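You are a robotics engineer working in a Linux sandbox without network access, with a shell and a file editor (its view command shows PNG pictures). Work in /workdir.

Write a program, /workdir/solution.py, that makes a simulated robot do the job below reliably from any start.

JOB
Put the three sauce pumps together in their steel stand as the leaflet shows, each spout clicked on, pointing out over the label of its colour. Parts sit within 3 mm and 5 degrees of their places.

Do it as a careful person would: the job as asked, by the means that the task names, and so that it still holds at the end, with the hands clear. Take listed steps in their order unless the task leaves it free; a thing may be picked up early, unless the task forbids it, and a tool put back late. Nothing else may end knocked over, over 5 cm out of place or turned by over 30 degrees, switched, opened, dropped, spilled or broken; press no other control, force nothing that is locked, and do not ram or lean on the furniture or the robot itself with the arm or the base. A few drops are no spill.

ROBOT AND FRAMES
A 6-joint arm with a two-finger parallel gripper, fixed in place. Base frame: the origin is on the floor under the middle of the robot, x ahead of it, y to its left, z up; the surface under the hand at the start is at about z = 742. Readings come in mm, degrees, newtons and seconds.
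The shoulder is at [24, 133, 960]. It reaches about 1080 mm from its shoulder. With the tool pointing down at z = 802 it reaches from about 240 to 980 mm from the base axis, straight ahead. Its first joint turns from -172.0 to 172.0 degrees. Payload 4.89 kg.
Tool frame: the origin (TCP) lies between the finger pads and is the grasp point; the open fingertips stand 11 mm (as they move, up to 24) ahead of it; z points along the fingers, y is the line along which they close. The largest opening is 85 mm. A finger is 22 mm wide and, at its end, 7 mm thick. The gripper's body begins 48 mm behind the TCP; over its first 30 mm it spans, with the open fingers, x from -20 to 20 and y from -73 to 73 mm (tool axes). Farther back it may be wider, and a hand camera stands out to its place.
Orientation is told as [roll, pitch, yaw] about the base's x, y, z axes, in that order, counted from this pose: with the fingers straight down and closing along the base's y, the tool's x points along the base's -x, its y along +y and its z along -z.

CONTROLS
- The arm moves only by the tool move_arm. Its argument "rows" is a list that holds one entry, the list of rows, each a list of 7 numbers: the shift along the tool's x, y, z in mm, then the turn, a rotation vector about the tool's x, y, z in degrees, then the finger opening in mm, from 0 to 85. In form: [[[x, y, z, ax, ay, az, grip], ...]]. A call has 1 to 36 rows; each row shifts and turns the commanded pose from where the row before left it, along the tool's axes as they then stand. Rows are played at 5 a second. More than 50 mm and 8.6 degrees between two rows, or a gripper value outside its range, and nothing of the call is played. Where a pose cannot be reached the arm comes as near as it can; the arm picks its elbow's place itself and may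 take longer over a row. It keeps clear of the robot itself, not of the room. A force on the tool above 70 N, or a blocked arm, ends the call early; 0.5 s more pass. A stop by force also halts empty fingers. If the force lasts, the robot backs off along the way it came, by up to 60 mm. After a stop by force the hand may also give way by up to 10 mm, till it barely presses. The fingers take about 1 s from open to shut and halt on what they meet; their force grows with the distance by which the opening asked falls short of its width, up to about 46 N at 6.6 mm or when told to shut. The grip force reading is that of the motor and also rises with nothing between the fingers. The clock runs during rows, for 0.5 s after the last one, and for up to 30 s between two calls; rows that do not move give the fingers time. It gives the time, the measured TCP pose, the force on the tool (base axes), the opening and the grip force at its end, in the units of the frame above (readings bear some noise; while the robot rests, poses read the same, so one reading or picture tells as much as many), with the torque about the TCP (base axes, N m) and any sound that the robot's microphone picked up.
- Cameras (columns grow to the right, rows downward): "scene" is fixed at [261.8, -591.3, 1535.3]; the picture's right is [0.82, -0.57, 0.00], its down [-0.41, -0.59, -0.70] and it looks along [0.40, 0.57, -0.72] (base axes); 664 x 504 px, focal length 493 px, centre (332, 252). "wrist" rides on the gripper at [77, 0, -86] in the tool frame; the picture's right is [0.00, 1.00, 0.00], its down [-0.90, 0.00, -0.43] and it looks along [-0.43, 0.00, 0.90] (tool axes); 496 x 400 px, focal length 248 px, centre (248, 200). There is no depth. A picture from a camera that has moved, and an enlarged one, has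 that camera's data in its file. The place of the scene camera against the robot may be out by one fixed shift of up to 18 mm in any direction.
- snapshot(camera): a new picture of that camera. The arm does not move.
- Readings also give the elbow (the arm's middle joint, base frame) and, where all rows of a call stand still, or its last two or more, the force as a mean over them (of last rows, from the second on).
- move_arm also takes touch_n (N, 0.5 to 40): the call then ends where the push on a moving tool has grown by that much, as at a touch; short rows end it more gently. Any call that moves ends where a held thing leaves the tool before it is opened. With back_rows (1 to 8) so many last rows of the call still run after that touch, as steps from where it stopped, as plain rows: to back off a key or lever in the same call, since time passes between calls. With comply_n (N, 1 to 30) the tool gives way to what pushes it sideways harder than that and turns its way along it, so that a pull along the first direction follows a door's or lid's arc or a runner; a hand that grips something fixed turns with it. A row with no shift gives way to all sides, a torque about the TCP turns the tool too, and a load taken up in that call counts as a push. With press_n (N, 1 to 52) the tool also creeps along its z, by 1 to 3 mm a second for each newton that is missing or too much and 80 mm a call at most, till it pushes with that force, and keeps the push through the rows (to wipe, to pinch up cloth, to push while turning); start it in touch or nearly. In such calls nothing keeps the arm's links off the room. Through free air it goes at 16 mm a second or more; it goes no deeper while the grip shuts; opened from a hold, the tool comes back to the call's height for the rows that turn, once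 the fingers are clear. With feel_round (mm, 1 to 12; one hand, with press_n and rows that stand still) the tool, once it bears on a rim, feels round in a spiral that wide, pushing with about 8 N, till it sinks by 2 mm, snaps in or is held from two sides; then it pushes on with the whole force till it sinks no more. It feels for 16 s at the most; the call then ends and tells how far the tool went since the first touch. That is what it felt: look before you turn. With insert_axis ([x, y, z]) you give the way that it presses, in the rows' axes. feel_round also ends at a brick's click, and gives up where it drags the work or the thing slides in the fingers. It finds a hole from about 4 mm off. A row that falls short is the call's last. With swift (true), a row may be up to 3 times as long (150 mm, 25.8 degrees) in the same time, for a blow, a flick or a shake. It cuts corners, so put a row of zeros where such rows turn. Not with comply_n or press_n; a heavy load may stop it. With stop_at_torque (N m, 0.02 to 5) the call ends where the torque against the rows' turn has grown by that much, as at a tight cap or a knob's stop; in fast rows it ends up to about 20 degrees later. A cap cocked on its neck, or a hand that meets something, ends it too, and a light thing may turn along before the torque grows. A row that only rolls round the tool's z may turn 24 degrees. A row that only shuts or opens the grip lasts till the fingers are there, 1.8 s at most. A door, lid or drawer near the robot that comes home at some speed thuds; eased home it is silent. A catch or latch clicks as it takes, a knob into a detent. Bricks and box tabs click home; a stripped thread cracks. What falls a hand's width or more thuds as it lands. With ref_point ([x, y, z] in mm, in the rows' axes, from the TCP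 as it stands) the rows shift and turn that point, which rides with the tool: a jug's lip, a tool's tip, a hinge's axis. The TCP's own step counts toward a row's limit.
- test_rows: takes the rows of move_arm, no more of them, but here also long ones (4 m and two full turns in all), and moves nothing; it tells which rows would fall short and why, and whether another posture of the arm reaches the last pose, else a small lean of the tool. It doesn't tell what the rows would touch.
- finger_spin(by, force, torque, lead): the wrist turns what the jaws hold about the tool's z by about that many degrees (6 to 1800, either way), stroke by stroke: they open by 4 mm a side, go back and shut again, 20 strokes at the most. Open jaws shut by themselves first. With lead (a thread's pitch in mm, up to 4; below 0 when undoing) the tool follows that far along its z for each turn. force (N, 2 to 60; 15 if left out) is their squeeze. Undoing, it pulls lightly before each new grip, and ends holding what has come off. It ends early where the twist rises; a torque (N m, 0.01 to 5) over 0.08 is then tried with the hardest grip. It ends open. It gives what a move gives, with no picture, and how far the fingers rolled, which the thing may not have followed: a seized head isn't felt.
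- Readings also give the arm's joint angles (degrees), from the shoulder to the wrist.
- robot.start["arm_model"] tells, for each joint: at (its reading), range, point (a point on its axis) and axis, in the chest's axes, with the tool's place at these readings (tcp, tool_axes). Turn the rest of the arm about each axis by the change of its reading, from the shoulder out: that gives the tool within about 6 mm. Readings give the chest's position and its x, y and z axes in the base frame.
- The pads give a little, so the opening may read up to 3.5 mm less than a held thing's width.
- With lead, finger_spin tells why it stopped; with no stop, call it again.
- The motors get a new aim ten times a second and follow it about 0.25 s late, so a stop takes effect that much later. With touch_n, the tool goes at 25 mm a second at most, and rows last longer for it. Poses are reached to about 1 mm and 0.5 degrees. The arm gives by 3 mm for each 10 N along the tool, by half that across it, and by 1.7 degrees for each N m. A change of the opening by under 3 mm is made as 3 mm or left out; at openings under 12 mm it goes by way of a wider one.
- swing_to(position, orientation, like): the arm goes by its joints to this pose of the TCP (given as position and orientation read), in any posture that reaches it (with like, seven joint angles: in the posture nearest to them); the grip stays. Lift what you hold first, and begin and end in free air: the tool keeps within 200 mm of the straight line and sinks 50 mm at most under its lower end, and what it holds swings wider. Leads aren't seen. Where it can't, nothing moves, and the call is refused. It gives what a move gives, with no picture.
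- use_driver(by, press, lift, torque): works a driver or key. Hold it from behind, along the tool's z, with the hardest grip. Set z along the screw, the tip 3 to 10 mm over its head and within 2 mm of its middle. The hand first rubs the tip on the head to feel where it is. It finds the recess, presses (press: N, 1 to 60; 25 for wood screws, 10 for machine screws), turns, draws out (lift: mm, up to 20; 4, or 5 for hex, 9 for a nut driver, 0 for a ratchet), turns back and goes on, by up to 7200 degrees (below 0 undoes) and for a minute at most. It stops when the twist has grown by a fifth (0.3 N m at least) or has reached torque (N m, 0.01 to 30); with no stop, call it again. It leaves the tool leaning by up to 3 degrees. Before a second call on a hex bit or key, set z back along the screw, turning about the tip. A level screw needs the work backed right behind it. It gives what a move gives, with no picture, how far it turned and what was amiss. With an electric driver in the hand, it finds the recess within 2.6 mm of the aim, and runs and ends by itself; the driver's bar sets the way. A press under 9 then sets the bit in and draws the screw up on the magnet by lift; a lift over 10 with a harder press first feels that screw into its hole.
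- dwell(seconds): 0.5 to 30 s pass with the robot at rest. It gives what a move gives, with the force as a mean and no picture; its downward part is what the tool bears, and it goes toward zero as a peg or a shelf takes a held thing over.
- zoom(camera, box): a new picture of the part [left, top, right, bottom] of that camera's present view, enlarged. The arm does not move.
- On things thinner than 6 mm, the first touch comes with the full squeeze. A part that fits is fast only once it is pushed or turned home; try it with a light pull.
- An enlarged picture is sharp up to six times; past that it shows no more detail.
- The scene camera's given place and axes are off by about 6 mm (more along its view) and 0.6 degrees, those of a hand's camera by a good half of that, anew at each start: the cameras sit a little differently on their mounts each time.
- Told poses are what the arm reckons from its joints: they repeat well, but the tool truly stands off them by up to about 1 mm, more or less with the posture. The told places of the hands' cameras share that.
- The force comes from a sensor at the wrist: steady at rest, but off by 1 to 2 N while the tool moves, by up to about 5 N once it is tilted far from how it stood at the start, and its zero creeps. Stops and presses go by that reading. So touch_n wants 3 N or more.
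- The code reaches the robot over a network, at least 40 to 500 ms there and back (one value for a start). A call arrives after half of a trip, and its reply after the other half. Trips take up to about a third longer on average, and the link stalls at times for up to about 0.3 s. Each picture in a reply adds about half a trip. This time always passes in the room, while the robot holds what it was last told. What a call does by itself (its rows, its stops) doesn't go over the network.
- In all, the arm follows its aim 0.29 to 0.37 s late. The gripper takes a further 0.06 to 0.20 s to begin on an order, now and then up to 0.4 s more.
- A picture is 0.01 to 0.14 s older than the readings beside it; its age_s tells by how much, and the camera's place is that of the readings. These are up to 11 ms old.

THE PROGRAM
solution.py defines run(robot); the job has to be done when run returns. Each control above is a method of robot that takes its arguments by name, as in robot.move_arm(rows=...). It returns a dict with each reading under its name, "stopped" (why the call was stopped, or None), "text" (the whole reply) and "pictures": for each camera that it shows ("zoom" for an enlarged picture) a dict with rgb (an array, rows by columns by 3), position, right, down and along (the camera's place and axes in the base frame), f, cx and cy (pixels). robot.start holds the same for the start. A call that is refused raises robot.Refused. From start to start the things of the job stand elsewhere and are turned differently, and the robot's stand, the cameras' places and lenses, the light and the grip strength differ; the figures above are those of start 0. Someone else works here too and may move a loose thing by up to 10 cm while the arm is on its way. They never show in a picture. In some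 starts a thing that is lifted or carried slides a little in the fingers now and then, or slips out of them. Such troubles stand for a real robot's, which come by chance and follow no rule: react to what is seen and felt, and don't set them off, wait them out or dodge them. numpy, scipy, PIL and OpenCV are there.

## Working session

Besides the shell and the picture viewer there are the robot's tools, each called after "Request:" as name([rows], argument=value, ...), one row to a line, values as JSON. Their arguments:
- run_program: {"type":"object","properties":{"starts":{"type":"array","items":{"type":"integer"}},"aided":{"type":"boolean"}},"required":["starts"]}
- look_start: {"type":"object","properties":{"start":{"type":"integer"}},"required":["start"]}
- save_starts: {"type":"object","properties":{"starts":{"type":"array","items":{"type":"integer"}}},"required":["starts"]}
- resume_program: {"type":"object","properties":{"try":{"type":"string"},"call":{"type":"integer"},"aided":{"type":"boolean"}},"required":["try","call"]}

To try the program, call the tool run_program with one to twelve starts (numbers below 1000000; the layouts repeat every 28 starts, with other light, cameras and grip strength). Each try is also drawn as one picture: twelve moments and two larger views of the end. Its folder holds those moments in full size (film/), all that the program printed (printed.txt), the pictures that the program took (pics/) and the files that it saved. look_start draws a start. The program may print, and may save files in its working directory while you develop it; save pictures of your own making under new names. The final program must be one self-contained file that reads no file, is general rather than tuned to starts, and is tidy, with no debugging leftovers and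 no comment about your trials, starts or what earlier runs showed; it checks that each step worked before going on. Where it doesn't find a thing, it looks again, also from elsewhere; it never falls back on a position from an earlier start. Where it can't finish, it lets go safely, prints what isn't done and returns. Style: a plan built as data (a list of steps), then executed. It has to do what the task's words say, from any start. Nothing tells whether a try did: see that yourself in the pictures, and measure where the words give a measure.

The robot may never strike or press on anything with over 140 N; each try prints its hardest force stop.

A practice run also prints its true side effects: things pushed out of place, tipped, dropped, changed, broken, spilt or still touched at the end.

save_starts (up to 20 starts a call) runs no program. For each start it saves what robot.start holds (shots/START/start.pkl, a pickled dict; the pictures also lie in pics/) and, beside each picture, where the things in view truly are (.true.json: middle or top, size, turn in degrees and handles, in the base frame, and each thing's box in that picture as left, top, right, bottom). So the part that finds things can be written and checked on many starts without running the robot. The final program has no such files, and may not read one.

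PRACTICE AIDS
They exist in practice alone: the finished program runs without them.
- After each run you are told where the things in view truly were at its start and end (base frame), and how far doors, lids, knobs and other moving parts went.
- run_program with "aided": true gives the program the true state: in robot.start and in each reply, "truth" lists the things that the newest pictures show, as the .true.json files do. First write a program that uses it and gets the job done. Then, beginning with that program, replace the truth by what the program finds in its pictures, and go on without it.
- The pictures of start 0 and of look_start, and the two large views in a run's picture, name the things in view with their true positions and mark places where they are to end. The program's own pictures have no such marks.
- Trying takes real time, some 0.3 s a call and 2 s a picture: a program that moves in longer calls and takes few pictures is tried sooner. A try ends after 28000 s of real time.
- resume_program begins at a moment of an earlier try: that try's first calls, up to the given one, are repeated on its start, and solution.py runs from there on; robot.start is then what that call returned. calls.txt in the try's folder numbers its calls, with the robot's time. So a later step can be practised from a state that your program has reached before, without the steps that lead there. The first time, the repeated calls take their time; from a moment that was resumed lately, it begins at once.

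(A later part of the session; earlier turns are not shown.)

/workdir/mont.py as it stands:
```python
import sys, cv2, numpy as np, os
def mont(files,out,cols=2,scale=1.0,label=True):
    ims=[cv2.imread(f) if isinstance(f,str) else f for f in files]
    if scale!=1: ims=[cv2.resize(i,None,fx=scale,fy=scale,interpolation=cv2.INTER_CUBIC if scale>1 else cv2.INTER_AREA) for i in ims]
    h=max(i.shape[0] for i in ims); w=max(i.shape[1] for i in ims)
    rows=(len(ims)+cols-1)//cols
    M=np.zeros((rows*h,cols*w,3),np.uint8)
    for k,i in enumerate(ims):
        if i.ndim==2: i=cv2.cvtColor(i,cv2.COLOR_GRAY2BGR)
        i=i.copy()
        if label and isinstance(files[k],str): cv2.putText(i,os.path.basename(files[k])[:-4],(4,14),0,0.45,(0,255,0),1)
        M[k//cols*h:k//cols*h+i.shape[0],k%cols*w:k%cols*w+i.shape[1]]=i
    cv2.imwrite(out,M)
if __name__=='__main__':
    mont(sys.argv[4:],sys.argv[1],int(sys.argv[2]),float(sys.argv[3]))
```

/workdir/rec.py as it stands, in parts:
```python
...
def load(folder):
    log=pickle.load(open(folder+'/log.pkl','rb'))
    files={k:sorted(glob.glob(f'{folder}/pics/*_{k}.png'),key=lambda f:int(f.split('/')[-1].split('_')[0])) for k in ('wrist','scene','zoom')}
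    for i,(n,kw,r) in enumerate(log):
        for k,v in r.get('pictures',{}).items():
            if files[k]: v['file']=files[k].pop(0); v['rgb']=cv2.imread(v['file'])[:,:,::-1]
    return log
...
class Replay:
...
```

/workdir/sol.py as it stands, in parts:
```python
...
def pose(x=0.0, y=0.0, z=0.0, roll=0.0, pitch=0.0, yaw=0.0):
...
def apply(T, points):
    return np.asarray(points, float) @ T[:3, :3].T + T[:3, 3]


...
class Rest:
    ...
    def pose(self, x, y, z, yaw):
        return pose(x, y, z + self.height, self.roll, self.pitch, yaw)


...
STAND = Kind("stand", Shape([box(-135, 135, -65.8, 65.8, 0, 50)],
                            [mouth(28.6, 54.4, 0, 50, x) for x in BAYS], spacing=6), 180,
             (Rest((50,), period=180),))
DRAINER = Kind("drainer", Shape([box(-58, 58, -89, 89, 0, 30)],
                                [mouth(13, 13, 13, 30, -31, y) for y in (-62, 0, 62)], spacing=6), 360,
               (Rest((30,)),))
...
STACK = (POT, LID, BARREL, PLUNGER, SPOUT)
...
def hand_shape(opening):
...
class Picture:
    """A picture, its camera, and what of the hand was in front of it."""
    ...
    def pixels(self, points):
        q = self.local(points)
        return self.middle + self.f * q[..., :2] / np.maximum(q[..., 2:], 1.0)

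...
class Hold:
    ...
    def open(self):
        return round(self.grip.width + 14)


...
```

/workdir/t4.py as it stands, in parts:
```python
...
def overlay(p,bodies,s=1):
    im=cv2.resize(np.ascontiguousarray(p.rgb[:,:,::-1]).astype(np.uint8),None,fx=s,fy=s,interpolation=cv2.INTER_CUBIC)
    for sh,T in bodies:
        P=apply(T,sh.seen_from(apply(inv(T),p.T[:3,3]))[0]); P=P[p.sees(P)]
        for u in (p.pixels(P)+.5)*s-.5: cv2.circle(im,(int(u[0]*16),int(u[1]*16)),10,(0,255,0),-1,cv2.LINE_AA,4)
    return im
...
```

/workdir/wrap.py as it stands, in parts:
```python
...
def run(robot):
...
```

Request:
run_program(starts=[0,1,2], aided=true)

```text
start 0: the program ran to its end; ended at 524 s after 254 calls; force stops 0; side effects: none; picture: runs/016_start0/film.png
truly, at the start (base frame, mm): sauce pump stand middle [559.0, 18.0, 766.0], turned -86.0 degrees; sauce pot middle [713.0, 74.0, 786.0], turned 150.0 degrees; pump lid middle [545.0, 210.0, 755.0], turned -92.0 degrees; pump barrel middle [856.0, -281.0, 794.0], turned 102.0 degrees; pump plunger middle [613.0, -276.0, 798.0], turned -90.0 degrees; sauce pot middle [689.0, 261.0, 786.0], turned 132.0 degrees; pump lid middle [461.0, 306.0, 755.0], turned -85.0 degrees; pump barrel middle [741.0, -48.0, 796.0], turned 132.0 degrees; pump plunger middle [675.0, -276.0, 798.0], turned -90.0 degrees; sauce pot middle [694.0, 452.0, 786.0], turned -100.0 degrees; pump lid middle [521.0, 464.0, 755.0], turned -18.0 degrees; pump barrel middle [816.0, -362.0, 794.0], turned -49.0 degrees; pump plunger middle [737.0, -276.0, 798.0], turned -90.0 degrees; red spout middle [428.0, -130.0, 754.0], turned -146.0 degrees; yellow spout middle [381.0, -271.0, 754.0], turned -104.0 degrees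; brown spout middle [402.0, 32.0, 754.0], turned -121.0 degrees
truly, at the end (base frame, mm): sauce pump stand middle [559.0, 18.0, 766.0], turned -86.0 degrees; sauce pot middle [564.0, -67.0, 794.0], turned 94.0 degrees; pump lid middle [563.0, -67.0, 846.0], turned -86.0 degrees; pump barrel middle [541.0, -68.0, 819.0], turned 149.0 degrees; pump plunger middle [541.0, -68.0, 866.0], turned -72.0 degrees; sauce pot middle [552.0, 103.0, 794.0], turned 94.0 degrees; pump lid middle [551.0, 103.0, 846.0], turned -86.0 degrees; pump barrel middle [529.0, 102.0, 819.0], turned 152.0 degrees; pump plunger middle [535.0, 17.0, 866.0], turned -73.0 degrees; sauce pot middle [558.0, 18.0, 794.0], turned -86.0 degrees; pump lid middle [558.0, 19.0, 846.0], turned -86.0 degrees; pump barrel middle [535.0, 17.0, 819.0], turned -28.0 degrees; pump plunger middle [529.0, 102.0, 867.0], turned -71.0 degrees; red spout middle [506.0, 101.0, 922.0], turned -87.0 degrees; yellow spout middle [513.0, 16.0, 922.0], turned -86.0 degrees; brown spout middle [519.0, -70.0, 922.0], turned -86.0 degrees
PRESS [-0.9 -0.5  1.8] [-4.7  1.1 49.3] heard: snap
PRESS [-1.6 -0.5  2.5] [-4.9  2.7 50.5] heard: snap
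DONE

start 1: the program ran to its end; ended at 460 s after 211 calls; force stops 0; side effects: none; picture: runs/016_start1/film.png
truly, at the start (base frame, mm): sauce pump stand middle [598.0, -248.0, 766.0], turned -90.0 degrees; sauce pot middle [654.0, 167.0, 786.0], turned 70.0 degrees; pump lid middle [572.0, -64.0, 755.0], turned -89.0 degrees; pump barrel middle [375.0, -397.0, 794.0], turned -138.0 degrees; pump plunger middle [625.0, -513.0, 798.0], turned -110.0 degrees; sauce pot middle [742.0, -37.0, 786.0], turned -39.0 degrees; pump lid middle [611.0, 27.0, 755.0], turned -88.0 degrees; pump barrel middle [883.0, -544.0, 794.0], turned 113.0 degrees; pump plunger middle [683.0, -535.0, 798.0], turned -110.0 degrees; sauce pot middle [889.0, 194.0, 785.0], turned 91.0 degrees; pump lid middle [428.0, -23.0, 753.0], turned 3.0 degrees; pump barrel middle [443.0, -202.0, 794.0], turned 131.0 degrees; pump plunger middle [741.0, -556.0, 798.0], turned -110.0 degrees; red spout middle [396.0, -293.0, 754.0], turned 102.0 degrees; yellow spout middle [502.0, -510.0, 754.0], turned 134.0 degrees; brown spout middle [735.0, -269.0, 755.0], turned -136.0 degrees
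truly, at the end (base frame, mm): sauce pump stand middle [598.0, -248.0, 766.0], turned -90.0 degrees; sauce pot middle [598.0, -249.0, 794.0], turned 90.0 degrees; pump lid middle [597.0, -334.0, 846.0], turned -90.0 degrees; pump barrel middle [577.0, -250.0, 819.0], turned -109.0 degrees; pump plunger middle [575.0, -163.0, 867.0], turned -81.0 degrees; sauce pot middle [598.0, -334.0, 794.0], turned -90.0 degrees; pump lid middle [597.0, -163.0, 846.0], turned -90.0 degrees; pump barrel middle [574.0, -334.0, 819.0], turned 99.0 degrees; pump plunger middle [578.0, -250.0, 866.0], turned -105.0 degrees; sauce pot middle [597.0, -163.0, 794.0], turned 90.0 degrees; pump lid middle [598.0, -250.0, 846.0], turned -89.0 degrees; pump barrel middle [574.0, -163.0, 819.0], turned 148.0 degrees; pump plunger middle [741.0, -556.0, 798.0], turned -103.0 degrees; red spout middle [396.0, -293.0, 754.0], turned 102.0 degrees; yellow spout middle [502.0, -510.0, 754.0], turned 134.0 degrees; brown spout middle [735.0, -269.0, 755.0], turned -136.0 degrees
PRESS [-0.6 -0.1  5.1] [-6.3  4.8 49.8] 
TROUBLE the plunger doesn't sit None 
TROUBLE there is no way to the place of the plunger None 
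TROUBLE there is no way to grip the plunger None

start 2: the program ran to its end; ended at 673 s after 325 calls; force stops 0; side effects: none; picture: runs/016_start2/film.png
truly, at the start (base frame, mm): sauce pump stand middle [525.0, 31.0, 766.0], turned 49.0 degrees; sauce pot middle [816.0, 189.0, 786.0], turned 71.0 degrees; pump lid middle [607.0, 264.0, 755.0], turned 113.0 degrees; pump barrel middle [724.0, -20.0, 796.0], turned -6.0 degrees; pump plunger middle [680.0, -240.0, 798.0], turned -98.0 degrees; sauce pot middle [761.0, 317.0, 786.0], turned 34.0 degrees; pump lid middle [557.0, 382.0, 755.0], turned -63.0 degrees; pump barrel middle [769.0, -102.0, 796.0], turned 38.0 degrees; pump plunger middle [742.0, -249.0, 798.0], turned -98.0 degrees; sauce pot middle [845.0, 476.0, 786.0], turned 171.0 degrees; pump lid middle [672.0, 551.0, 753.0], turned 105.0 degrees; pump barrel middle [944.0, -248.0, 756.0], turned 89.0 degrees; pump plunger middle [803.0, -258.0, 798.0], turned -98.0 degrees; red spout middle [840.0, -87.0, 755.0], turned -173.0 degrees; yellow spout middle [549.0, -236.0, 755.0], turned -37.0 degrees; brown spout middle [742.0, 59.0, 755.0], turned 89.0 degrees
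truly, at the end (base frame, mm): sauce pump stand middle [525.0, 31.0, 766.0], turned 49.0 degrees; sauce pot middle [470.0, -35.0, 793.0], turned 49.0 degrees; pump lid middle [469.0, -36.0, 845.0], turned 49.0 degrees; pump barrel middle [486.0, -51.0, 818.0], turned -13.0 degrees; pump plunger middle [599.0, 80.0, 866.0], turned -68.0 degrees; sauce pot middle [526.0, 30.0, 794.0], turned 49.0 degrees; pump lid middle [583.0, 95.0, 846.0], turned 49.0 degrees; pump barrel middle [544.0, 15.0, 818.0], turned 40.0 degrees; pump plunger middle [544.0, 15.0, 866.0], turned -87.0 degrees; sauce pot middle [583.0, 96.0, 794.0], turned 49.0 degrees; pump lid middle [526.0, 30.0, 845.0], turned 49.0 degrees; pump barrel middle [600.0, 80.0, 819.0], turned 93.0 degrees; pump plunger middle [486.0, -52.0, 865.0], turned -94.0 degrees; red spout middle [503.0, -67.0, 920.0], turned 49.0 degrees; yellow spout middle [561.0, 0.0, 921.0], turned 49.0 degrees; brown spout middle [616.0, 65.0, 922.0], turned 49.0 degrees
TROUBLE the fingers didn't close on the lid None 
TROUBLE the part slipped out of the fingers stopped in row 5: the held thing left the tool; the commanded pose is now the measured one 
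PRESS [-0.7  0.1  2.4] [-6.3  2.8 51.1] heard: snap
PRESS [-0.   0.5  2.5] [-5.9  2.2 51.1] heard: snap
PRESS [-1.4 -0.2  2.2] [-4.7  1.4 49.7] heard: snap
PRESS [-0.7  0.1  0.7] [-5.6  1.8 49.8] heard: snap
TROUBLE the brown spout doesn't sit None heard: snap
PRESS [-1.3 -0.6  0.5] [-4.3  1.2 50.7] 
DONE
```

```bash
cd /workdir; cat runs/016_start1/out.txt | cut -c1-220; echo ======; cat runs/016_start2/out.txt | cut -c1-220
```

```text
[ 0.54 -0.02  2.88  0.1   0.26  0.25] [ 5.994e+02 -2.484e+02  7.410e+02  1.000e-01 -0.000e+00 -8.940e+01] ['red', 'yellow', 'brown'] [('stand', 0.4), ('drainer', 0.79), ('pot', 0.71), ('pot', 0.71), ('pot', 0.45), ('lid'
   look pot 0.45 [-1.3  0.2  0.  -0.4  0.3  0.3] []
   pot [891. 194. 786.] lean 1 
   grip 57.6 [ 0.5 -0.4  0.   0.3  0.1 -0.2] [-0.3 -0.7  0.6]
   hand 0.68 [ 0.  -0.5  0.8 -0.1 -0.4 -0.3]
   support stand 0.79 [0.4 0.1 0.1]; off 1.4
   lower 0.7 [-0.2  0.3  0.8] [ 0.3 -0.7]
   sits 0.89 [ 0.4 -0.3 -0.1  0.   0.4 -0.2]
   look pot 0.83 [-0.5 -0.9 -0.  -0.3 -0.1 -0. ] []
   pot [655. 167. 786.] lean 1 
   grip 57.6 [-0.4  0.1 -0.3  0.2 -0.1 -0.2] [-0.2 -0.3  0.7]
   hand 0.7 [ 0.1 -0.4  0.1 -0.2 -0.1  0. ]
   support stand 0.8 [-0.2 -0.6  0. ]; off 1.5
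   lower -0.0 [-0.3  0.3  1.1] [0.9 0.1]
   sits 0.85 [ 0.3  0.4 -0.3  0.   0.3  0.2]
   look pot 0.91 [ 0.   0.1 -0.1  0.  -0.2  0.2] []
   pot [743. -37. 786.] lean 0 
   grip 57.6 [ 0.8 -0.2  0.1  0.4  0.1 -0.3] [-1.5 -0.4  4.3]
   hand 0.71 [-0.2 -0.7 -0.1 -0.1 -0.4 -0.3]
   support stand 0.69 [-0.  -0.5 -0. ]; off 1.1
   lower 0.1 [ 0.5  0.1 -0.3] [ 0.5 -0.5]
   sits 0.86 [ 0.   0.4 -0.2  0.   0.2 -0.3]
   look lid 0.57 [-0.1 -0.3  0.1 -0.2  0.  -0.1] []
   lid [613.  27. 755.] lean 1 
   grip 38.1 [ 0.6 -1.2  0.1 -0.1 -0.1  0.2] [ 0.  -0.2  0.7]
   hand 0.44 [-0.8 -0.6  4.4  0.4 -2.2 -1.2]
   support stand 0.77 [-0.2  1.2 -0.1];   support pot 0.76 [ 1.  -0.5  0. ]; off 3.4
   hand 0.47 [ 0.4 -0.3 -0.6  0.2  0.1  0.3]
   support stand 0.74 [-0.1 -0.1  0. ];   support pot 0.77 [-0.   0.1  0. ]; off 1.2
   lower -3.2 [-0.9  1.1  3.4] [ 0.4 -0.5]
   sits 0.56 [ 1.3 -0.5  0.8 -1.5 -0.1 -0. ]
   look lid 0.64 [ 0.1 -0.9  0.1 -0.4  0.   0.1] []
   lid [430. -24. 754.] lean 0 
   grip 38.1 [-0.5  0.2  0.1 -0.2 -0.1 -0. ] [ 0.5 -1.   0.2]
   hand 0.44 [-1.  -0.1  1.4  0.3 -0.9 -0.5]
   support stand 0.78 [ 0.1 -0.4 -0.1];   support pot 0.81 [1.  0.4 0.1]; off 2.4
   lower 0.3 [ 0.3 -0.5  0.1] [-0.1 -0.1]
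   sits 0.62 [ 1.5  0.8 -0.4  1.  -0.5 -0.2]
   look lid 0.62 [-0.4 -0.3  0.1 -0.3  0.1 -1.2] []
   lid [575. -64. 754.] lean 1 
   grip 36.8 [ 0.2  0.6 -0.6  0.1  0.2  0.1] [ 0.4 -0.4  1.3]
   hand 0.64 [-0.6  0.4  0.3  0.7 -0.2 -0.1]
   support stand 0.7 [-0.1 -0.3 -0. ];   support pot 0.55 [ 0.8 -0.2 -0. ]; off 2.5
   lower 0.6 [ 0.7 -0.8  1.5] [ 0.7 -0.4]
   sits 0.66 [ 1.2  0.4 -0.8 -1.9 -0.3 -0.5]
   look barrel 0.86 [ 0.1 -0.3 -0.  -0.2 -0.3  0.6] []
   barrel [ 444. -203.  795.] lean 0 
   grip 36.0 [ 0.1  0.3 -0.6 -0.1 -0.1 -0.2] [ 0.5 -0.5  0.7]
   hand 0.82 [ 0.1  0.   0.3  0.3  0.3 -0. ]
   support stand 0.84 [0.1 0.6 0.1];   support lid 0.51 [-0.2 -1.2 -0.1]; off 0.9
   lower 0.1 [ 0.5 -0.5  1.1] [ 1.8 -0.3]
   sits 0.83 [ 0.3  0.7 -0.   0.2 -0.1  0. ]
   look barrel 0.85 [-0.5 -0.9 -0.  -0.1 -0.4 -1.4] []
   barrel [ 376. -398.  795.] lean 1 
   grip 36.0 [-0.1  0.2  0.2  0.1 -0.2 -0.2] [0.  0.2 1.1]
   hand 0.82 [-0.4 -0.1  0.9  0.2  0.4 -0.1]
   support stand 0.67 [-0.1 -0.1  0.1];   support lid 0.63 [ 1.2  0.9 -0.2]; off 1.2
   lower -0.2 [ 0.7 -0.1  1.2] [1.4 0. ]
   sits 0.81 [ 0.9  1.8  0.4 -0.1  0.1  0. ]
   look barrel 0.76 [-0.8  0.2 -0.  -0.1 -0.1  0.3] []
   barrel [ 884. -543.  795.] lean 24 
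   grip 35.5 [-0.1  0.3  0.2  0.2  0.  -0. ] [ 0.1 -0.3  0.9]
   hand 0.77 [-0.7 -0.1  1.3  0.  -0.  -0. ]
   support stand 0.61 [ 0.  -0.5  0. ];   support lid 0.41 [0.7 0.1 0. ]; off 2.4
   lower -0.6 [ 3.  -1.5  2.9] [0.5 0.2]
   sits 0.8 [-0.1  0.7 -0.2  0.1 -0.1  0. ]
   look plunger 0.55 [-0.6 -0.8  0.  -0.2  0.   0.2] [('plunger', np.float64(0.29))]
   look plunger 0.58 [-0.8  0.1  0.  -0.2  0.3  0.3] []
   plunger [ 625. -514.  798.] lean 0 
   grip 25.9 [ 0.2 -1.  -0.1  0.2 -0.4  0.2] [ 0.  -0.1  0.5]
   hand 0.73 [ 0.4 -1.8 -0.4 -1.5  0.1  0.1]
   support stand 0.81 [ 0.2  0.8 -0.1];   support barrel 0.78 [0.1 0.3 0. ]; off 3.1
   hand 0.75 [ 0.2  0.3 -0.1 -0.   0.   0. ]
   support stand 0.8 [-0.3 -0.2 -0. ];   support barrel 0.8 [ 0.  0. -0.]; off 0.7
   lower 53.4 [ 0.1 -0.4 -0.9] [-0.2 -0.7]
   push -0.6 [ 0.8 -0.4  5. ] 
   sits 0.81 [ 0.8  1.4  0.2 -0.6 -0.3  0. ]
   look plunger 0.6 [ 0.6 -0.5  0.  -0.1 -0.1 -0.3] []
   plunger [ 684. -536.  798.] lean 1 
   grip 25.6 [-0.   0.1 -0.   0.2 -0.1  0.3] [0.4 0.  0.6]
   hand 0.76 [ 0.8 -0.3 -0.6 -1.2  0.3  0. ]
   support stand 0.68 [ 0.1 -0.2  0. ];   support barrel 0.78 [ 1.3  2.2 -0. ]; off 3.7
   hand 0.78 [-0.  -0.1  0.2  0.   0.  -0. ]
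   support stand 0.63 [-0.  -0.   0.1];   support barrel 0.76 [-0.  -0.1 -0. ]; off 0.6
   lower 52.6 [ 0.2 -0.3 -1.8] [ 0.  -0.5]
   push -0.3 [ 1.1 -0.5  6.1] 
   sits 0.24 [-1.7  0.1  2.8  0.3  0.3  0.1]
   sits 0.43 [-1.5  0.2  3.7  0.6 -0.   0.1]
   touch [-0.1  0.5  4.4  0.3 -0.  -0.1] [0.4 0.1 1.5] 
PRESS [-0.6 -0.1  5.1] [-6.3  4.8 49.8] 
   sits 0.25 [-1.6 -1.4  1.3 -0.7  0.4 -0. ]
   sits 0.24 [-1.5 -1.5  2.2 -0.5  0.2 -0. ]
TROUBLE the plunger doesn't sit None 
   look plunger 0.55 [ 0.5 -0.2 -0.   0.3 -0.3 -0.6] []
   plunger [ 743. -557.  798.] lean 0 
   grip 25.6 [ 0.4 -0.2  0.2 -0.1  0.1 -0.1] [0.1 0.1 0.5]
TROUBLE there is no way to the place of the plunger None 
   look plunger 0.37 [-0.3 -0.1 -0.   0.1  0.1 -0.2] [('plunger', np.float64(0.43))]
TROUBLE there is no way to grip the plunger None 
======
[ 2.14  2.49 -8.48  0.42  0.32 -0.09] [ 5.247e+02  3.070e+01  7.410e+02  1.000e-01 -4.000e-01  4.900e+01] ['red', 'yellow', 'brown'] [('stand', 0.33), ('drainer', 0.79), ('pot', 0.62), ('pot', 0.59), ('pot', 0.58), ('lid
   look pot 0.89 [ 0.7 -0.1  0.   0.2 -0.3  0.3] []
   pot [817. 188. 786.] lean 0 
   grip 57.6 [-0.8  0.8  0.3 -0.3  0.   0.3] [-0.3  0.4  0.8]
   hand 0.65 [-0.4  0.4 -1.3 -0.1 -0.7  0.3]
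   support stand 0.78 [ 0.8 -0.5 -0.1]; off 2.2
   lower 0.9 [-0.4  0.   1.9] [0.7 0.4]
   sits 0.86 [ 0.5  0.6  0.6  0.1 -0.   0.1]
   look pot 0.89 [-1.5 -0.6  0.1  0.   0.1  0.3] []
   pot [761. 316. 786.] lean 0 
   grip 57.6 [ 0.2 -0.1 -0.8  0.3  0.1  0. ] [ 0.8 -0.1  0.2]
   hand 0.63 [-0.1 -0.3 -1.3  0.3 -0.5 -0.3]
   support stand 0.8 [-0.3  0.8 -0.1]; off 1.3
   lower 0.4 [-0.2  0.1  0.7] [ 0.1 -0.5]
   sits 0.86 [-0.5  0.4  0.6  0.2 -0.  -0.4]
   look pot 0.88 [ 1.6 -0.7  0.1 -0.6 -0.2  0.2] []
   pot [845. 477. 786.] lean 12 
   grip 57.6 [ 0.1  0.4  0.1 -0.  -0.   0.1] [ 0.3 -0.1  0.9]
   hand 0.65 [ 0.2 -0.3 -1.4 -0.  -0.4  0.5]
   support stand 0.62 [-0.5 -0.   0. ]; off 3.3
   hand 0.64 [ 0.   0.1 -0.6 -0.2 -0.2 -0.1]
   support stand 0.69 [-0.1  0.2  0. ]; off 0.5
   lower 1.1 [-0.1  0.   1.6] [0.3 0.1]
   sits 0.87 [ 0.5  0.5  0.3  0.1 -0.  -0.1]
   look lid 0.51 [ 0.5 -0.   0.1 -0.2  0.1 -0.3] []
   lid [606. 264. 755.] lean 1 
   grip 38.0 [-0.4  0.5  0.4 -0.2 -0.2  0.1] [-0.1  0.3  0.2]
   hand 0.62 [-0.4 -0.   0.5 -0.2  1.4 -0.2]
   support stand 0.74 [ 0.1 -0.9 -0.1];   support pot 0.0 [-0.  0. -0.]; off 1.4
   lower -0.8 [0.5 0.7 1.2] [ 0.4 -0.3]
   sits 0.56 [ 0.5 -0.3  1.1 -1.6  0.   0.2]
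   look lid 0.66 [ 0.3  0.  -0.1  0.1 -0.   0.2] []
   lid [671. 551. 754.] lean 0 
   grip 38.0 [-0.1 -0.1  0.3 -0.2  0.4 -0. ] [-0.2  0.1  0.3]
   hand 0.58 [-0.9 -0.5  2.7 -0.1  2.5  0. ]
   support stand 0.76 [0.3 0.2 0. ];   support pot 0.6 [-0.2 -0.8  0. ]; off 2.5
   lower -1.9 [0.1 0.7 1.1] [ 0.2 -0.3]
   sits 0.6 [-0.2 -0.1  1.6 -1.2 -0.3 -0.1]
   look lid 0.58 [ 1.1 -0.8 -0.1  0.4  0.   0.3] []
   lid [556. 382. 755.] lean 1 
   grip 0.0 [ 0.1 -0.4 -0.1  0.1  0.  -0. ] [-0.4  0.6 -0.2]
TROUBLE the fingers didn't close on the lid None 
   look lid 0.09 [-0.7  0.   0.  -0.  -0.  -1.6] []
   look lid 0.5 [ 0.3 -0.8  0.  -0.   0.   0.2] []
   lid [615. 397. 754.] lean 1 
   grip 38.0 [-0.4 -0.1  0.3 -0.2 -0.  -0. ] [0.1 0.1 0.4]
   hand 0.48 [-1.5 -0.4  0.8 -0.1  6.9  0.4]
   support stand 0.77 [-0.   1.2  0. ];   support pot 0.7 [0.5 1.2 0. ]; off 7.1
   hand 0.49 [-0.2 -0.   0.5  0.1 -0.2  0. ]
   support stand 0.8 [ 0.1 -0.6  0.1];   support pot 0.75 [ 0.   0.3 -0. ]; off 0.5
   lower -1.5 [-0.2 -0.2  1. ] [ 0.5 -0. ]
   sits 0.68 [ 0.5 -0.9  0.1 -0.2  0.1  0. ]
   look barrel 0.67 [ 0.8  0.4  0.   0.1 -0.1  0.2] []
   barrel [725. -20. 796.] lean 0 
   grip 35.6 [ 0.3  1.  -0.3 -0.3 -0.2 -0. ] [-0.2  0.7  1. ]
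   hand 0.69 [ 0.4  0.8 -1.1  0.3  0.1 -0.1]
   support stand 0.77 [-0.1 -0.4 -0.1];   support lid 0.74 [0.4 1.5 0.1]; off 2.5
   lower -0.3 [-0.4  1.3  1.5] [ 0.3 -1.6]
   sits 0.76 [-0.5 -0.1  0.3 -0.2 -0.1  0. ]
   look barrel 0.62 [ 1.1  0.2  0.   0.1 -0.1  1.2] []
   barrel [ 770. -102.  796.] lean 0 
   grip 35.6 [-0.2 -0.6  0.7  0.2 -0.  -0. ] [-0.3  0.4  0.8]
   hand 0.81 [ 0.2 -0.9 -1.3 -0.3  0.1  0. ]
   support stand 0.78 [0.1 0.1 0.1];   support lid 0.4 [ 0.  -0.1 -0.1]; off 1.8
   lower 0.0 [-1.2  1.1  1.1] [ 0.7 -0.3]
   sits 0.78 [ 0.  -0.   0.1 -0.2 -0.1  0. ]
   look barrel 0.67 [ 0.   0.1  0.7 -0.1  0.1  0. ] []
   barrel [ 944. -248.  756.] lean 3 STOPOVER
   grip 24.4 [-0.2 -0.2 -0.3  0.   0.1  0.1] [-0.3  0.6  0.8]
TROUBLE the part slipped out of the fingers stopped in row 5: the held thing left the tool; the commanded pose is now the measured one 
   look barrel 0.62 [ 0.  -0.7  0.7 -0.2 -0.1  0. ] []
   barrel [ 939. -239.  757.] lean 4 STOPOVER
   grip 24.0 [ 0.9  0.1 -0.5  0.   0.2  0.3] [-0.3  0.6  1.1]
   hand 0.61 [ 0.  -0.4 -0.1  0.  -0.7  0.4]
   look barrel 0.72 [ 0.2  1.   2.5 -0.   0.1  0. ] []
   barrel [396. 526. 757.] lean 62 
   grip 34.8 [ 0.2  0.4 -0.6 -0.3  0.2  0.1] [2.1 0.6 1.5]
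   hand 0.78 [-0.8  0.2  2.6  0.2  0.5 -0.5]
   support stand 0.59 [ 0.3  0.7 -0. ];   support lid 0.72 [-0.   1.3 -0. ]; off 3.8
   hand 0.78 [-0.5 -0.1  0.4 -0.1 -0.  -0. ]
   support stand 0.51 [ 0.2  0.  -0. ];   support lid 0.74 [-0.3  0.   0. ]; off 1.6
   lower -0.2 [-1.4  0.6  1.2] [ 1.2 -1.1]
   sits 0.79 [-0.4  0.5 -0.2 -0.1 -0.2  0. ]
   look plunger 0.53 [ 0.1  0.7 -0.   0.  -0.  -0.2] []
   plunger [ 804. -258.  798.] lean 0 
   grip 26.0 [ 0.2  0.3  0.2 -0.2 -0.1 -0. ] [0.4 0.  0.5]
   hand 0.73 [ 0.2  0.  -1.  -0.   0.3  0.1]
   support stand 0.8 [-0.7 -1.1 -0.1];   support barrel 0.7 [-0.5  0.3 -0. ]; off 2.2
   lower 54.8 [-0.4  0.2  2. ] [0.9 0. ]
   push -0.4 [2.1 0.6 5.7] 
   sits 0.79 [-1.   0.3 -0.1  0.3 -0.1  0. ]
   look plunger 0.53 [ 1.  -0.3  0.   0.3 -0.  -0.1] []
   plunger [ 743. -250.  798.] lean 0 
   grip 26.0 [ 0.2 -0.1  0.6 -0.2  0.3  0.1] [0.2 1.1 1. ]
   hand 0.77 [ 1.2 -0.4 -1.4 -0.4  0.4  0.1]
   support stand 0.79 [0.2 0.2 0.1];   support barrel 0.75 [ 0.1  0.3 -0. ]; off 1.7
   lower 55.0 [-0.5  0.2  1.6] [ 0.1 -0.1]
   push -0.2 [ 0.4 -1.4  6. ] 
   sits 0.77 [ 0.6  0.1  0.   0.1  0.1 -0. ]
   look plunger 0.54 [ 0.8  0.6  0.  -0.1 -0.3  0.4] []
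   plunger [ 681. -240.  798.] lean 0 
   grip 25.6 [ 0.3 -0.5 -0.2  0.5  0.   0.2] [0.1 0.3 0.7]
   hand 0.79 [ 1.5 -1.2  1.8  0.4  0.4  0.1]
   support stand 0.8 [-0.4  0.   0.1];   support barrel 0.73 [ 0.1  0.9 -0. ]; off 3.4
   hand 0.76 [-0.1  0.2  0.2 -0.  -0.   0.1]
   support stand 0.8 [0.3 0.1 0.1];   support barrel 0.76 [-0. -0.  0.]; off 0.4
   lower 54.0 [-0.3  0.8 -0.9] [0.2 0.4]
   push -0.0 [-0.8  0.   5.2] 
   sits 0.8 [ 0.6  1.1 -0.3  0.1  0.   0. ]
   look red spout 0.77 [ 2.   0.8 -0.  -0.1  0.1  0.6] []
   red spout [840. -88. 755.] lean 0 
   grip 32.0 [-0.5  0.3 -0.5  0.2 -0.   0.2] [0.2 0.  0.5]
   hand 0.76 [-0.6  0.1 -0.7  0.   0.1  0.2]
   support stand 0.72 [-0.7 -0.1 -0.1];   support plunger 0.66 [-0.8  0.9 -0. ]; off 2.0
   lower -0.2 [-0.4  0.3  1.6] [-0.2 -0.4]
   push -0.3 [-0.1  0.2  6.8] 
   touch [-0.4 -0.2  0.8  0.1  0.1 -0. ] [0.  0.7 2.3] 
PRESS [-0.7  0.1  2.4] [-6.3  2.8 51.1] heard: snap
   sits 0.7 [ 0.2 -0.8 -1.6  0.2 -0.1 -0.2]
   look yellow spout 0.78 [-0.2  1.  -0.1 -0.1 -0.1  0.2] []
   yellow spout [ 550. -235.  755.] lean 0 
   grip 32.0 [-0.1  0.8  0.1 -0.   0.2 -0.3] [0.  0.9 1.8]
   hand 0.73 [ 0.4  0.7 -0.1  0.2  0.6 -0.5]
   support stand 0.74 [ 0.5  0.3 -0.1];   support plunger 0.54 [1.2 0.2 0. ]; off 2.9
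   lower -0.3 [-0.5  0.7  1.8] [-0.2  0.4]
   push -0.5 [-2.2  1.3  9.1] 
   touch [0.1 0.3 0.4 0.1 0.2 0.1] [0.  0.1 2.4] 
PRESS [-0.   0.5  2.5] [-5.9  2.2 51.1] heard: snap
   sits 0.72 [ 1.6 -0.8 -1.1  0.4  0.3  0.2]
   look brown spout 0.72 [-0.3 -0.1  0.   0.  -0.1 -0.5] []
   brown spout [743.  59. 755.] lean 13 
   grip 32.0 [-0.   0.4  0.6 -0.1  0.2 -0.1] [1.1 0.3 1.3]
   hand 0.65 [-0.3  0.   0.4  0.  -0.9  0.2]
   support stand 0.75 [ 0.2 -0.4  0.1];   support plunger 0.62 [ 0.5  1.  -0. ]; off 1.5
   lower -1.1 [ 0.9 -0.2  1.7] [0.2 0.2]
   push -0.9 [1.6 0.  6.1] 
   touch [-0.6 -0.   0.2  0.2  0.1 -0.1] [0.  0.4 2.3] 
PRESS [-1.4 -0.2  2.2] [-4.7  1.4 49.7] heard: snap
   sits 0.73 [ 1.2  0.9 -2.4  0.3  0.   0.1]
   sits 0.75 [ 1.1  1.  -2.3  0.5  0.3  0.1]
   touch [-0.2 -0.1  0.1  0.1 -0.1  0.2] [-0.1  0.3  1.3] heard: snap
PRESS [-0.7  0.1  0.7] [-5.6  1.8 49.8] heard: snap
   sits 0.71 [ 1.5  0.6 -2.5  0.3  0.2  0.1]
   sits 0.76 [ 1.4  0.6 -2.3  0.5  0.4  0.1]
TROUBLE the brown spout doesn't sit None heard: snap
   look brown spout 0.69 [-0.1  0.  -0.  -0.  -0.1  0.2] []
   brown spout [617.  65. 921.] lean 0 
   grip 31.6 [-0.   0.1  0.5  0.2  0.1  0.1] [-0.3  0.1  1.7]
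   hand 0.68 [-0.7 -0.1 -0.  -0.1  2.3  0. ]
   support stand 0.78 [-0.1  0.4  0.1];   support plunger 0.19 [ 0.8 -0.1 -0. ]; off 2.1
   lower -2.2 [-0.4  0.2  1.8] [ 0.5 -0.2]
   push -2.5 [ 0.4 -0.6  5.7] 
   touch [-0.6 -0.5 -0.3  0.1 -0.2 -0.2] [-0.3  0.2  2.2] 
PRESS [-1.3 -0.6  0.5] [-4.3  1.2 50.7] 
   sits 0.73 [ 1.4  0.2 -2.3  0.3  0.1 -0.6]
DONE
```

View /workdir/runs/016_start2/film.png

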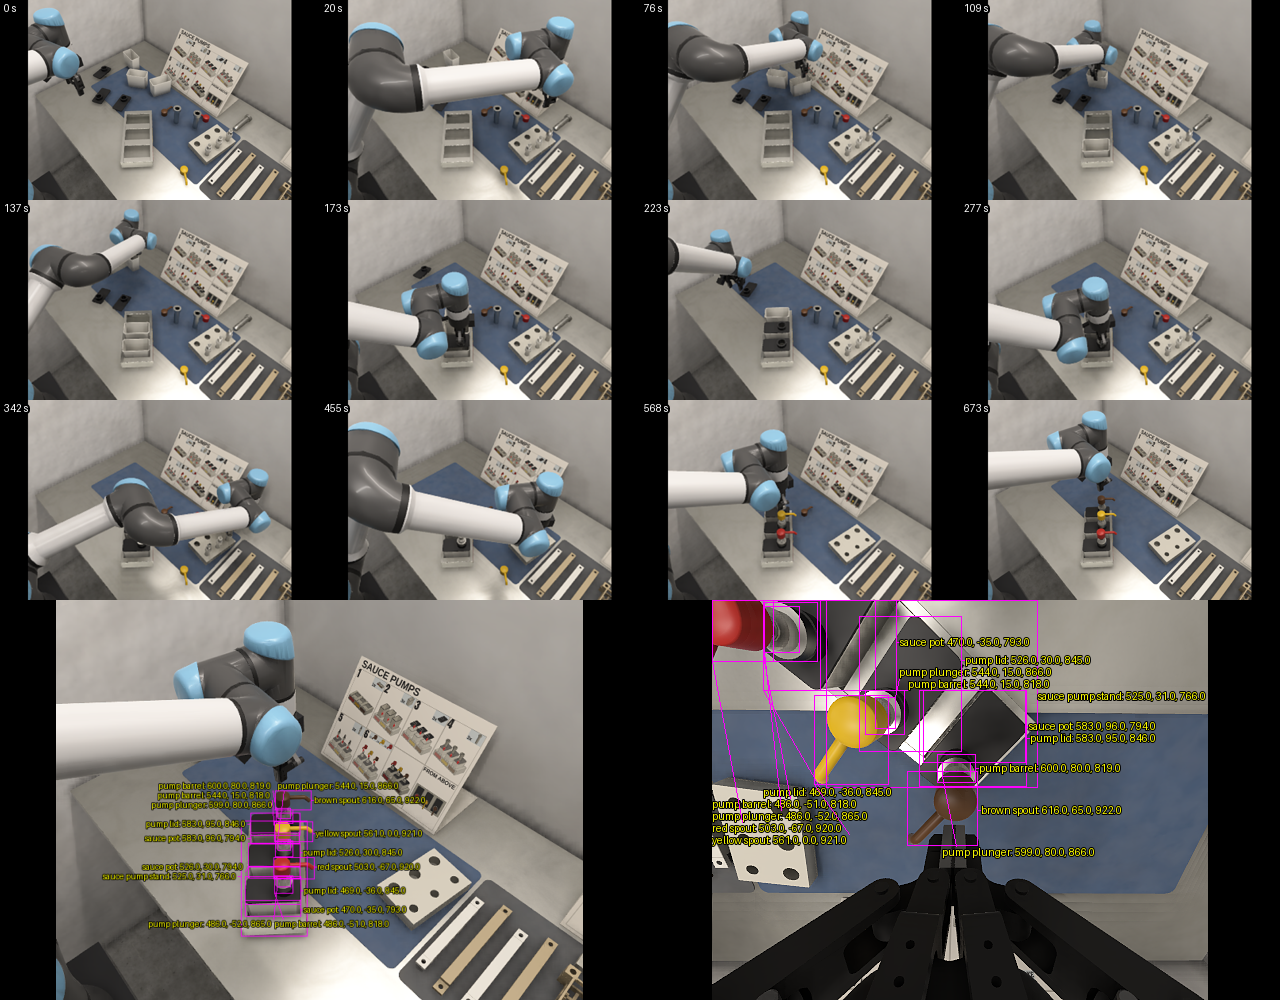

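```bash
cd /workdir; python - <<'E'
import json,glob
f=sorted(glob.glob('shots/0/pics/*scene*.true.json'))[0]
d=json.load(open(f))
print(type(d))
for t in (d if isinstance(d,list) else d.get('things',d))[:6]: print(t)
import pickle
log=pickle.load(open('runs/016_start1/log.pkl','rb'))
for i,(n,kw,r) in enumerate(log):
    if n in('snapshot','zoom'): print(i,n[0],end=' ')
print()
print(log[-3][2].get('truth')[:3])
E
cat t4.py t5.py
```

```text
<class 'dict'>
{'name': 'sauce pump stand', 'centre': [559.0, 18.0, 766.0], 'size': [270.0, 132.0, 50.0], 'yaw': -86.0, 'tilt': 0, 'foot_top_z': [741.0, 791.0], 'box': [225, 218, 354, 339]}
{'name': 'sauce pot', 'centre': [713.0, 74.0, 786.0], 'size': [58.0, 110.0, 90.0], 'yaw': 150.0, 'tilt': 0, 'foot_top_z': [741.0, 831.0], 'box': [320, 192, 349, 254]}
{'name': 'pump lid', 'centre': [545.0, 210.0, 755.0], 'size': [58.0, 110.0, 27.0], 'yaw': -92.0, 'tilt': 0, 'foot_top_z': [741.0, 768.0], 'box': [214, 215, 264, 246]}
{'name': 'pump barrel', 'centre': [856.0, -281.0, 794.0], 'size': [36.0, 36.0, 109.0], 'yaw': 102.0, 'tilt': 0, 'foot_top_z': [740.0, 849.0], 'box': [489, 269, 519, 317]}
{'name': 'pump plunger', 'centre': [613.0, -276.0, 798.0], 'size': [26.0, 26.0, 106.0], 'yaw': -90.0, 'tilt': 0, 'foot_top_z': [745.0, 851.0], 'box': [394, 334, 410, 368]}
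{'name': 'sauce pot', 'centre': [689.0, 261.0, 786.0], 'size': [58.0, 110.0, 90.0], 'yaw': 132.0, 'tilt': 0, 'foot_top_z': [741.0, 831.0], 'box': [262, 155, 299, 212]}
1 s 3 s 5 s 7 s 9 s 11 s 13 s 15 s 17 s 19 s 21 s 23 s 25 s 27 s 33 z 38 z 40 s 46 z 51 z 53 s 59 z 64 z 66 s 72 z 74 z 80 z 82 s 88 z 93 z 95 s 101 z 106 z 108 s 114 z 119 z 121 s 127 z 132 z 134 s 140 z 146 z 148 s 150 s 152 s 158 z 160 z 167 z 169 s 175 z 177 z 184 z 186 s 193 z 195 s 199 s 207 s 209 s 
[{'name': 'sauce pump stand', 'centre': [598.0, -248.0, 766.0], 'size': [270.0, 132.0, 50.0], 'yaw': -90.0, 'tilt': 0, 'foot_top_z': [741.0, 791.0]}, {'name': 'sauce pot', 'centre': [598.0, -249.0, 794.0], 'size': [58.0, 110.0, 90.0], 'yaw': 90.0, 'tilt': 0, 'foot_top_z': [749.0, 839.0]}, {'name': 'pump lid', 'centre': [597.0, -334.0, 846.0], 'size': [58.0, 110.0, 27.0], 'yaw': -90.0, 'tilt': 0, 'foot_top_z': [832.0, 859.0]}]
from sol import *
import pickle, json, time
from mont import mont
np.set_printoptions(suppress=True,precision=2,linewidth=180)
def overlay(p,bodies,s=1):
    im=cv2.resize(np.ascontiguousarray(p.rgb[:,:,::-1]).astype(np.uint8),None,fx=s,fy=s,interpolation=cv2.INTER_CUBIC)
    for sh,T in bodies:
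        P=apply(T,sh.seen_from(apply(inv(T),p.T[:3,3]))[0]); P=P[p.sees(P)]
        for u in (p.pixels(P)+.5)*s-.5: cv2.circle(im,(int(u[0]*16),int(u[1]*16)),10,(0,255,0),-1,cv2.LINE_AA,4)
    return im
def find_mat(picture, cell=8.0):
    blue = np.log((picture.smooth[..., 2] + 4) / (picture.smooth[..., 0] + 4))
    blue = ((blue > np.median(blue) + 0.25) & (picture.smooth[..., 2] < 1.25 * np.median(picture.smooth))).astype(np.float32)
    x, y = np.meshgrid(np.arange(-400, 1600, cell), np.arange(-1400, 1200, cell))
    uv = picture.pixels(np.dstack([x, y, np.full_like(x, TABLE_Z)])).astype(np.float32)
    blue = cv2.remap(blue, uv, None, cv2.INTER_LINEAR)
    near = np.dstack([*np.meshgrid(*[np.arange(-60, 61) * cell] * 2), np.full((121, 121), -0.5)]).reshape(-1, 3)
    found = []
    for yaw in np.arange(-90, 90, 2.0):
        gap = MAT.shape.gap(apply(pose(yaw=-yaw), near)).reshape(121, 121)
        _, score, _, (u, v) = cv2.minMaxLoc(cv2.filter2D(blue, -1, np.float32((gap < 0) * 2.0 - (gap < 50))))
        found.append((score / (gap < 0).sum(), x[v, u], y[v, u], yaw))
    share, x, y, yaw = max(found)
    return pose(x, y, TABLE_Z, yaw=yaw), share
if __name__=='__main__':
  out=[];M={}
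  for s in range(28):
    d=pickle.load(open(f'shots/{s}/start.pkl','rb')); p=Picture(d['pictures']['scene']); t=time.time()
    T0,sh=find_mat(p)
    T,f=fit(MAT.shape,T0,[p],[20,20,1,.1,.1,3],reach=(12,8,5,3,2))
    if T[:2,0]@T[:2,3]<0: T=T@pose(yaw=180)
    R=[fit(LEAFLET,T@pose(dx,dy),[p],[25,25,1,.1,.1,4],reach=(14,10,6,3,2)) for dx in (-25,0,25) for dy in range(-75,76,25)]
    L,g=max(R,key=lambda r:r[1])
    print(s,round(sh,2),round(f,2),T[:3,3],heading(T[:,0]).round(1),untwist(inv(T0)@T)[[0,1,5]],'leaf',untwist(inv(T)@L@pose(173,-61))[[0,1,5]],round(g,2),round(time.time()-t,1),d['chest position'],np.round(d['position']))
    M[s]=T
    x,y=np.meshgrid(np.arange(-520,520,4.),np.arange(800,-700,-4.)); uv=p.pixels(apply(T,np.dstack([x,y,0*x]))).astype(np.float32)
    im=cv2.remap(overlay(p,[(LEAFLET,L)]),uv,None,cv2.INTER_LINEAR)
    cv2.line(im,(int((367+520)/4),0),(int((367+520)/4),999),(0,0,255)); cv2.line(im,(0,int((800-548)/4)),(999,int((800-548)/4)),(0,0,255)); cv2.line(im,(int((520-423)/4),0),(int((520-423)/4),999),(0,0,255)); cv2.putText(im,str(s),(5,20),0,.7,(0,255,255),2)
    out.append(im)
  pickle.dump(M,open('tmp/mats.pkl','wb'))
  mont(out,'tmp/a.png',7)
  Q={}
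  for s in range(28):
    for t in json.load(open(f'shots/{s}/pics/000_scene.true.json'))['things']: Q.setdefault(t['name'].split()[-1],[]).append(apply(inv(M[s]),t['centre']))
  for k,v in Q.items(): print(k,np.min(v,0),np.max(v,0))
from sol import *
from rec import load
from t4 import overlay
from mont import mont
import sys,time
def pics(log,mount=pose()):
    out=[]
    for n,kw,r in log[1:]:
        if 'position' in r: T=pose(*r['position'],*r['orientation'])@DOWN; op=r['opening']
        if n=='snapshot' and kw['camera']=='wrist': out.append(Picture(r['pictures']['wrist'],mount,(hand_shape(round(op)),T)))
    return out
if __name__=='__main__':
    log=load(sys.argv[1]); P=pics(log)[:8]
    print(log[3][2].keys())
    for p in P: print(untwist(inv(p.hand[1]@CAMERA)@p.told),p.noise)
    mat=find_mat(P); L=find_leaflet(P,mat); print(mat[:3,3],untwist(inv(mat)@L.T),L.score)
    lo,hi=mat[:2,3]-450,mat[:2,3]+450; t=time.time()
    S=spot(STAND,STAND.rests[0],P,lo,hi,TABLE_Z,3,4.0); print([s[1] for s in S],time.time()-t)
    C=[fit(STAND.shape,T,P,[8,8,1,.3,.3,3],reach=(6,4,3,2)) for T,_ in S]
    T,f=max(C,key=lambda c:c[1]); print([round(c[1],2) for c in C],T[:3,3].round(1))
    mont([overlay(p,[(MAT.shape,mat),L.body,(STAND.shape,T)]) for p in P],'tmp/a.png',4)
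```

```bash
cd /workdir; cat > hook.py <<'E'
import sys,sol,pickle,io,contextlib
from rec import *
import numpy as np
calls=[]
orig=sol.fit
names={id(k.shape):k.name for k in (sol.STAND,sol.DRAINER,*sol.STACK)}
def fit(shape,T,pictures,slack,others=(),frame=None,**kw):
    r=orig(shape,T,pictures,slack,others,frame,**kw)
    who=sys._getframe(1).f_code.co_name
    if id(shape) in names and len(pictures)==1 and r[1]>0.35:
        p=pictures[0]
        calls.append(dict(kind=names[id(shape)],who=who,T=r[0],score=r[1],data=dict(rgb=p.rgb.astype('uint8'),position=p.T[:3,3],right=p.T[:3,0],down=p.T[:3,1],along=p.T[:3,2],f=p.f,cx=p.middle[0]+.5,cy=p.middle[1]+.5),
          handT=p.hand[1],opening=OP[0],others=[(names.get(id(s)),t) for s,t in others if id(s) in names],run=RUN))
    return r
sol.fit=fit
OP=[0]; n0=sol.Arm.note
def note(s,r): n0(s,r); OP[0]=round(s.opening)
sol.Arm.note=note
for RUN in sys.argv[2:]:
    with contextlib.redirect_stdout(io.StringIO()):
        try: sol.run(Replay(RUN))
        except End as e: pass
    print(RUN,len(calls))
pickle.dump(calls,open(sys.argv[1],'wb'))
E
time (python hook.py tmp/f0.pkl runs/016_start0 & python hook.py tmp/f1.pkl runs/016_start1 runs/016_start2; wait)
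```

```text
runs/016_start0 121
runs/016_start1 112
runs/016_start2 297
real	1m38.971s
user	2m17.334s
sys	0m1.872s
```

```bash
cd /workdir; cat > tune.py <<'E'
from sol import *
import pickle,sys
from t4 import overlay
from mont import mont
np.set_printoptions(suppress=True,precision=2,linewidth=180)
K={k.name:k for k in (STAND,DRAINER,*STACK)}
def calls(kind,whos,files=('tmp/f0.pkl','tmp/f1.pkl'),maxd=260):
    out=[];seen=set()
    for f in files:
        for c in pickle.load(open(f,'rb'))[::-1]:
            key=c['data']['rgb'][::20,::20].tobytes(),tuple(np.round(c['T'][:2,3]/30))
            if c['kind']==kind and c['who'] in whos and key not in seen and norm(c['T'][:3,3]-c['data']['position'])<maxd:
                seen.add(key)
                c['p']=Picture(c['data'],pose(),(hand_shape(c['opening']),c['handT'])); c['o']=[(K[n].shape,t) for n,t in c['others']]; out.append(c)
    return out
def show(C,shape,sc=2,name='tmp/a.png',n=3):
    ims=[]
    for c in C:
        im=overlay(c['p'],[(shape,c['T'])],sc); uv=c['p'].pixels(apply(c['T'],shape.centre))*sc
        im=(255*(im/255.)**0.6).astype('uint8')
        ims.append(cv2.getRectSubPix(im,(640,640),tuple(map(float,uv))))
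    mont(ims,name,n)
if __name__=='__main__':
    C=calls(sys.argv[1],sys.argv[2].split(','))
    print(len(C),[(c['who'],round(c['score'],2)) for c in C])
    show([C[int(i)] for i in sys.argv[4:]],K[sys.argv[1]].shape,int(sys.argv[3]))
E
python tune.py lid sits,attempt 2 0 1 2 3 7 8
```

```text
23 [('sits', np.float64(0.52)), ('attempt', np.float64(0.39)), ('attempt', np.float64(0.47)), ('sits', np.float64(0.62)), ('attempt', np.float64(0.39)), ('attempt', np.float64(0.42)), ('sits', np.float64(0.58)), ('attempt', np.float64(0.38)), ('sits', np.float64(0.68)), ('attempt', np.float64(0.44)), ('attempt', np.float64(0.44)), ('sits', np.float64(0.6)), ('attempt', np.float64(0.46)), ('attempt', np.float64(0.39)), ('sits', np.float64(0.56)), ('attempt', np.float64(0.62)), ('sits', np.float64(0.66)), ('attempt', np.float64(0.64)), ('sits', np.float64(0.62)), ('attempt', np.float64(0.44)), ('sits', np.float64(0.56)), ('attempt', np.float64(0.36)), ('attempt', np.float64(0.38))]
```

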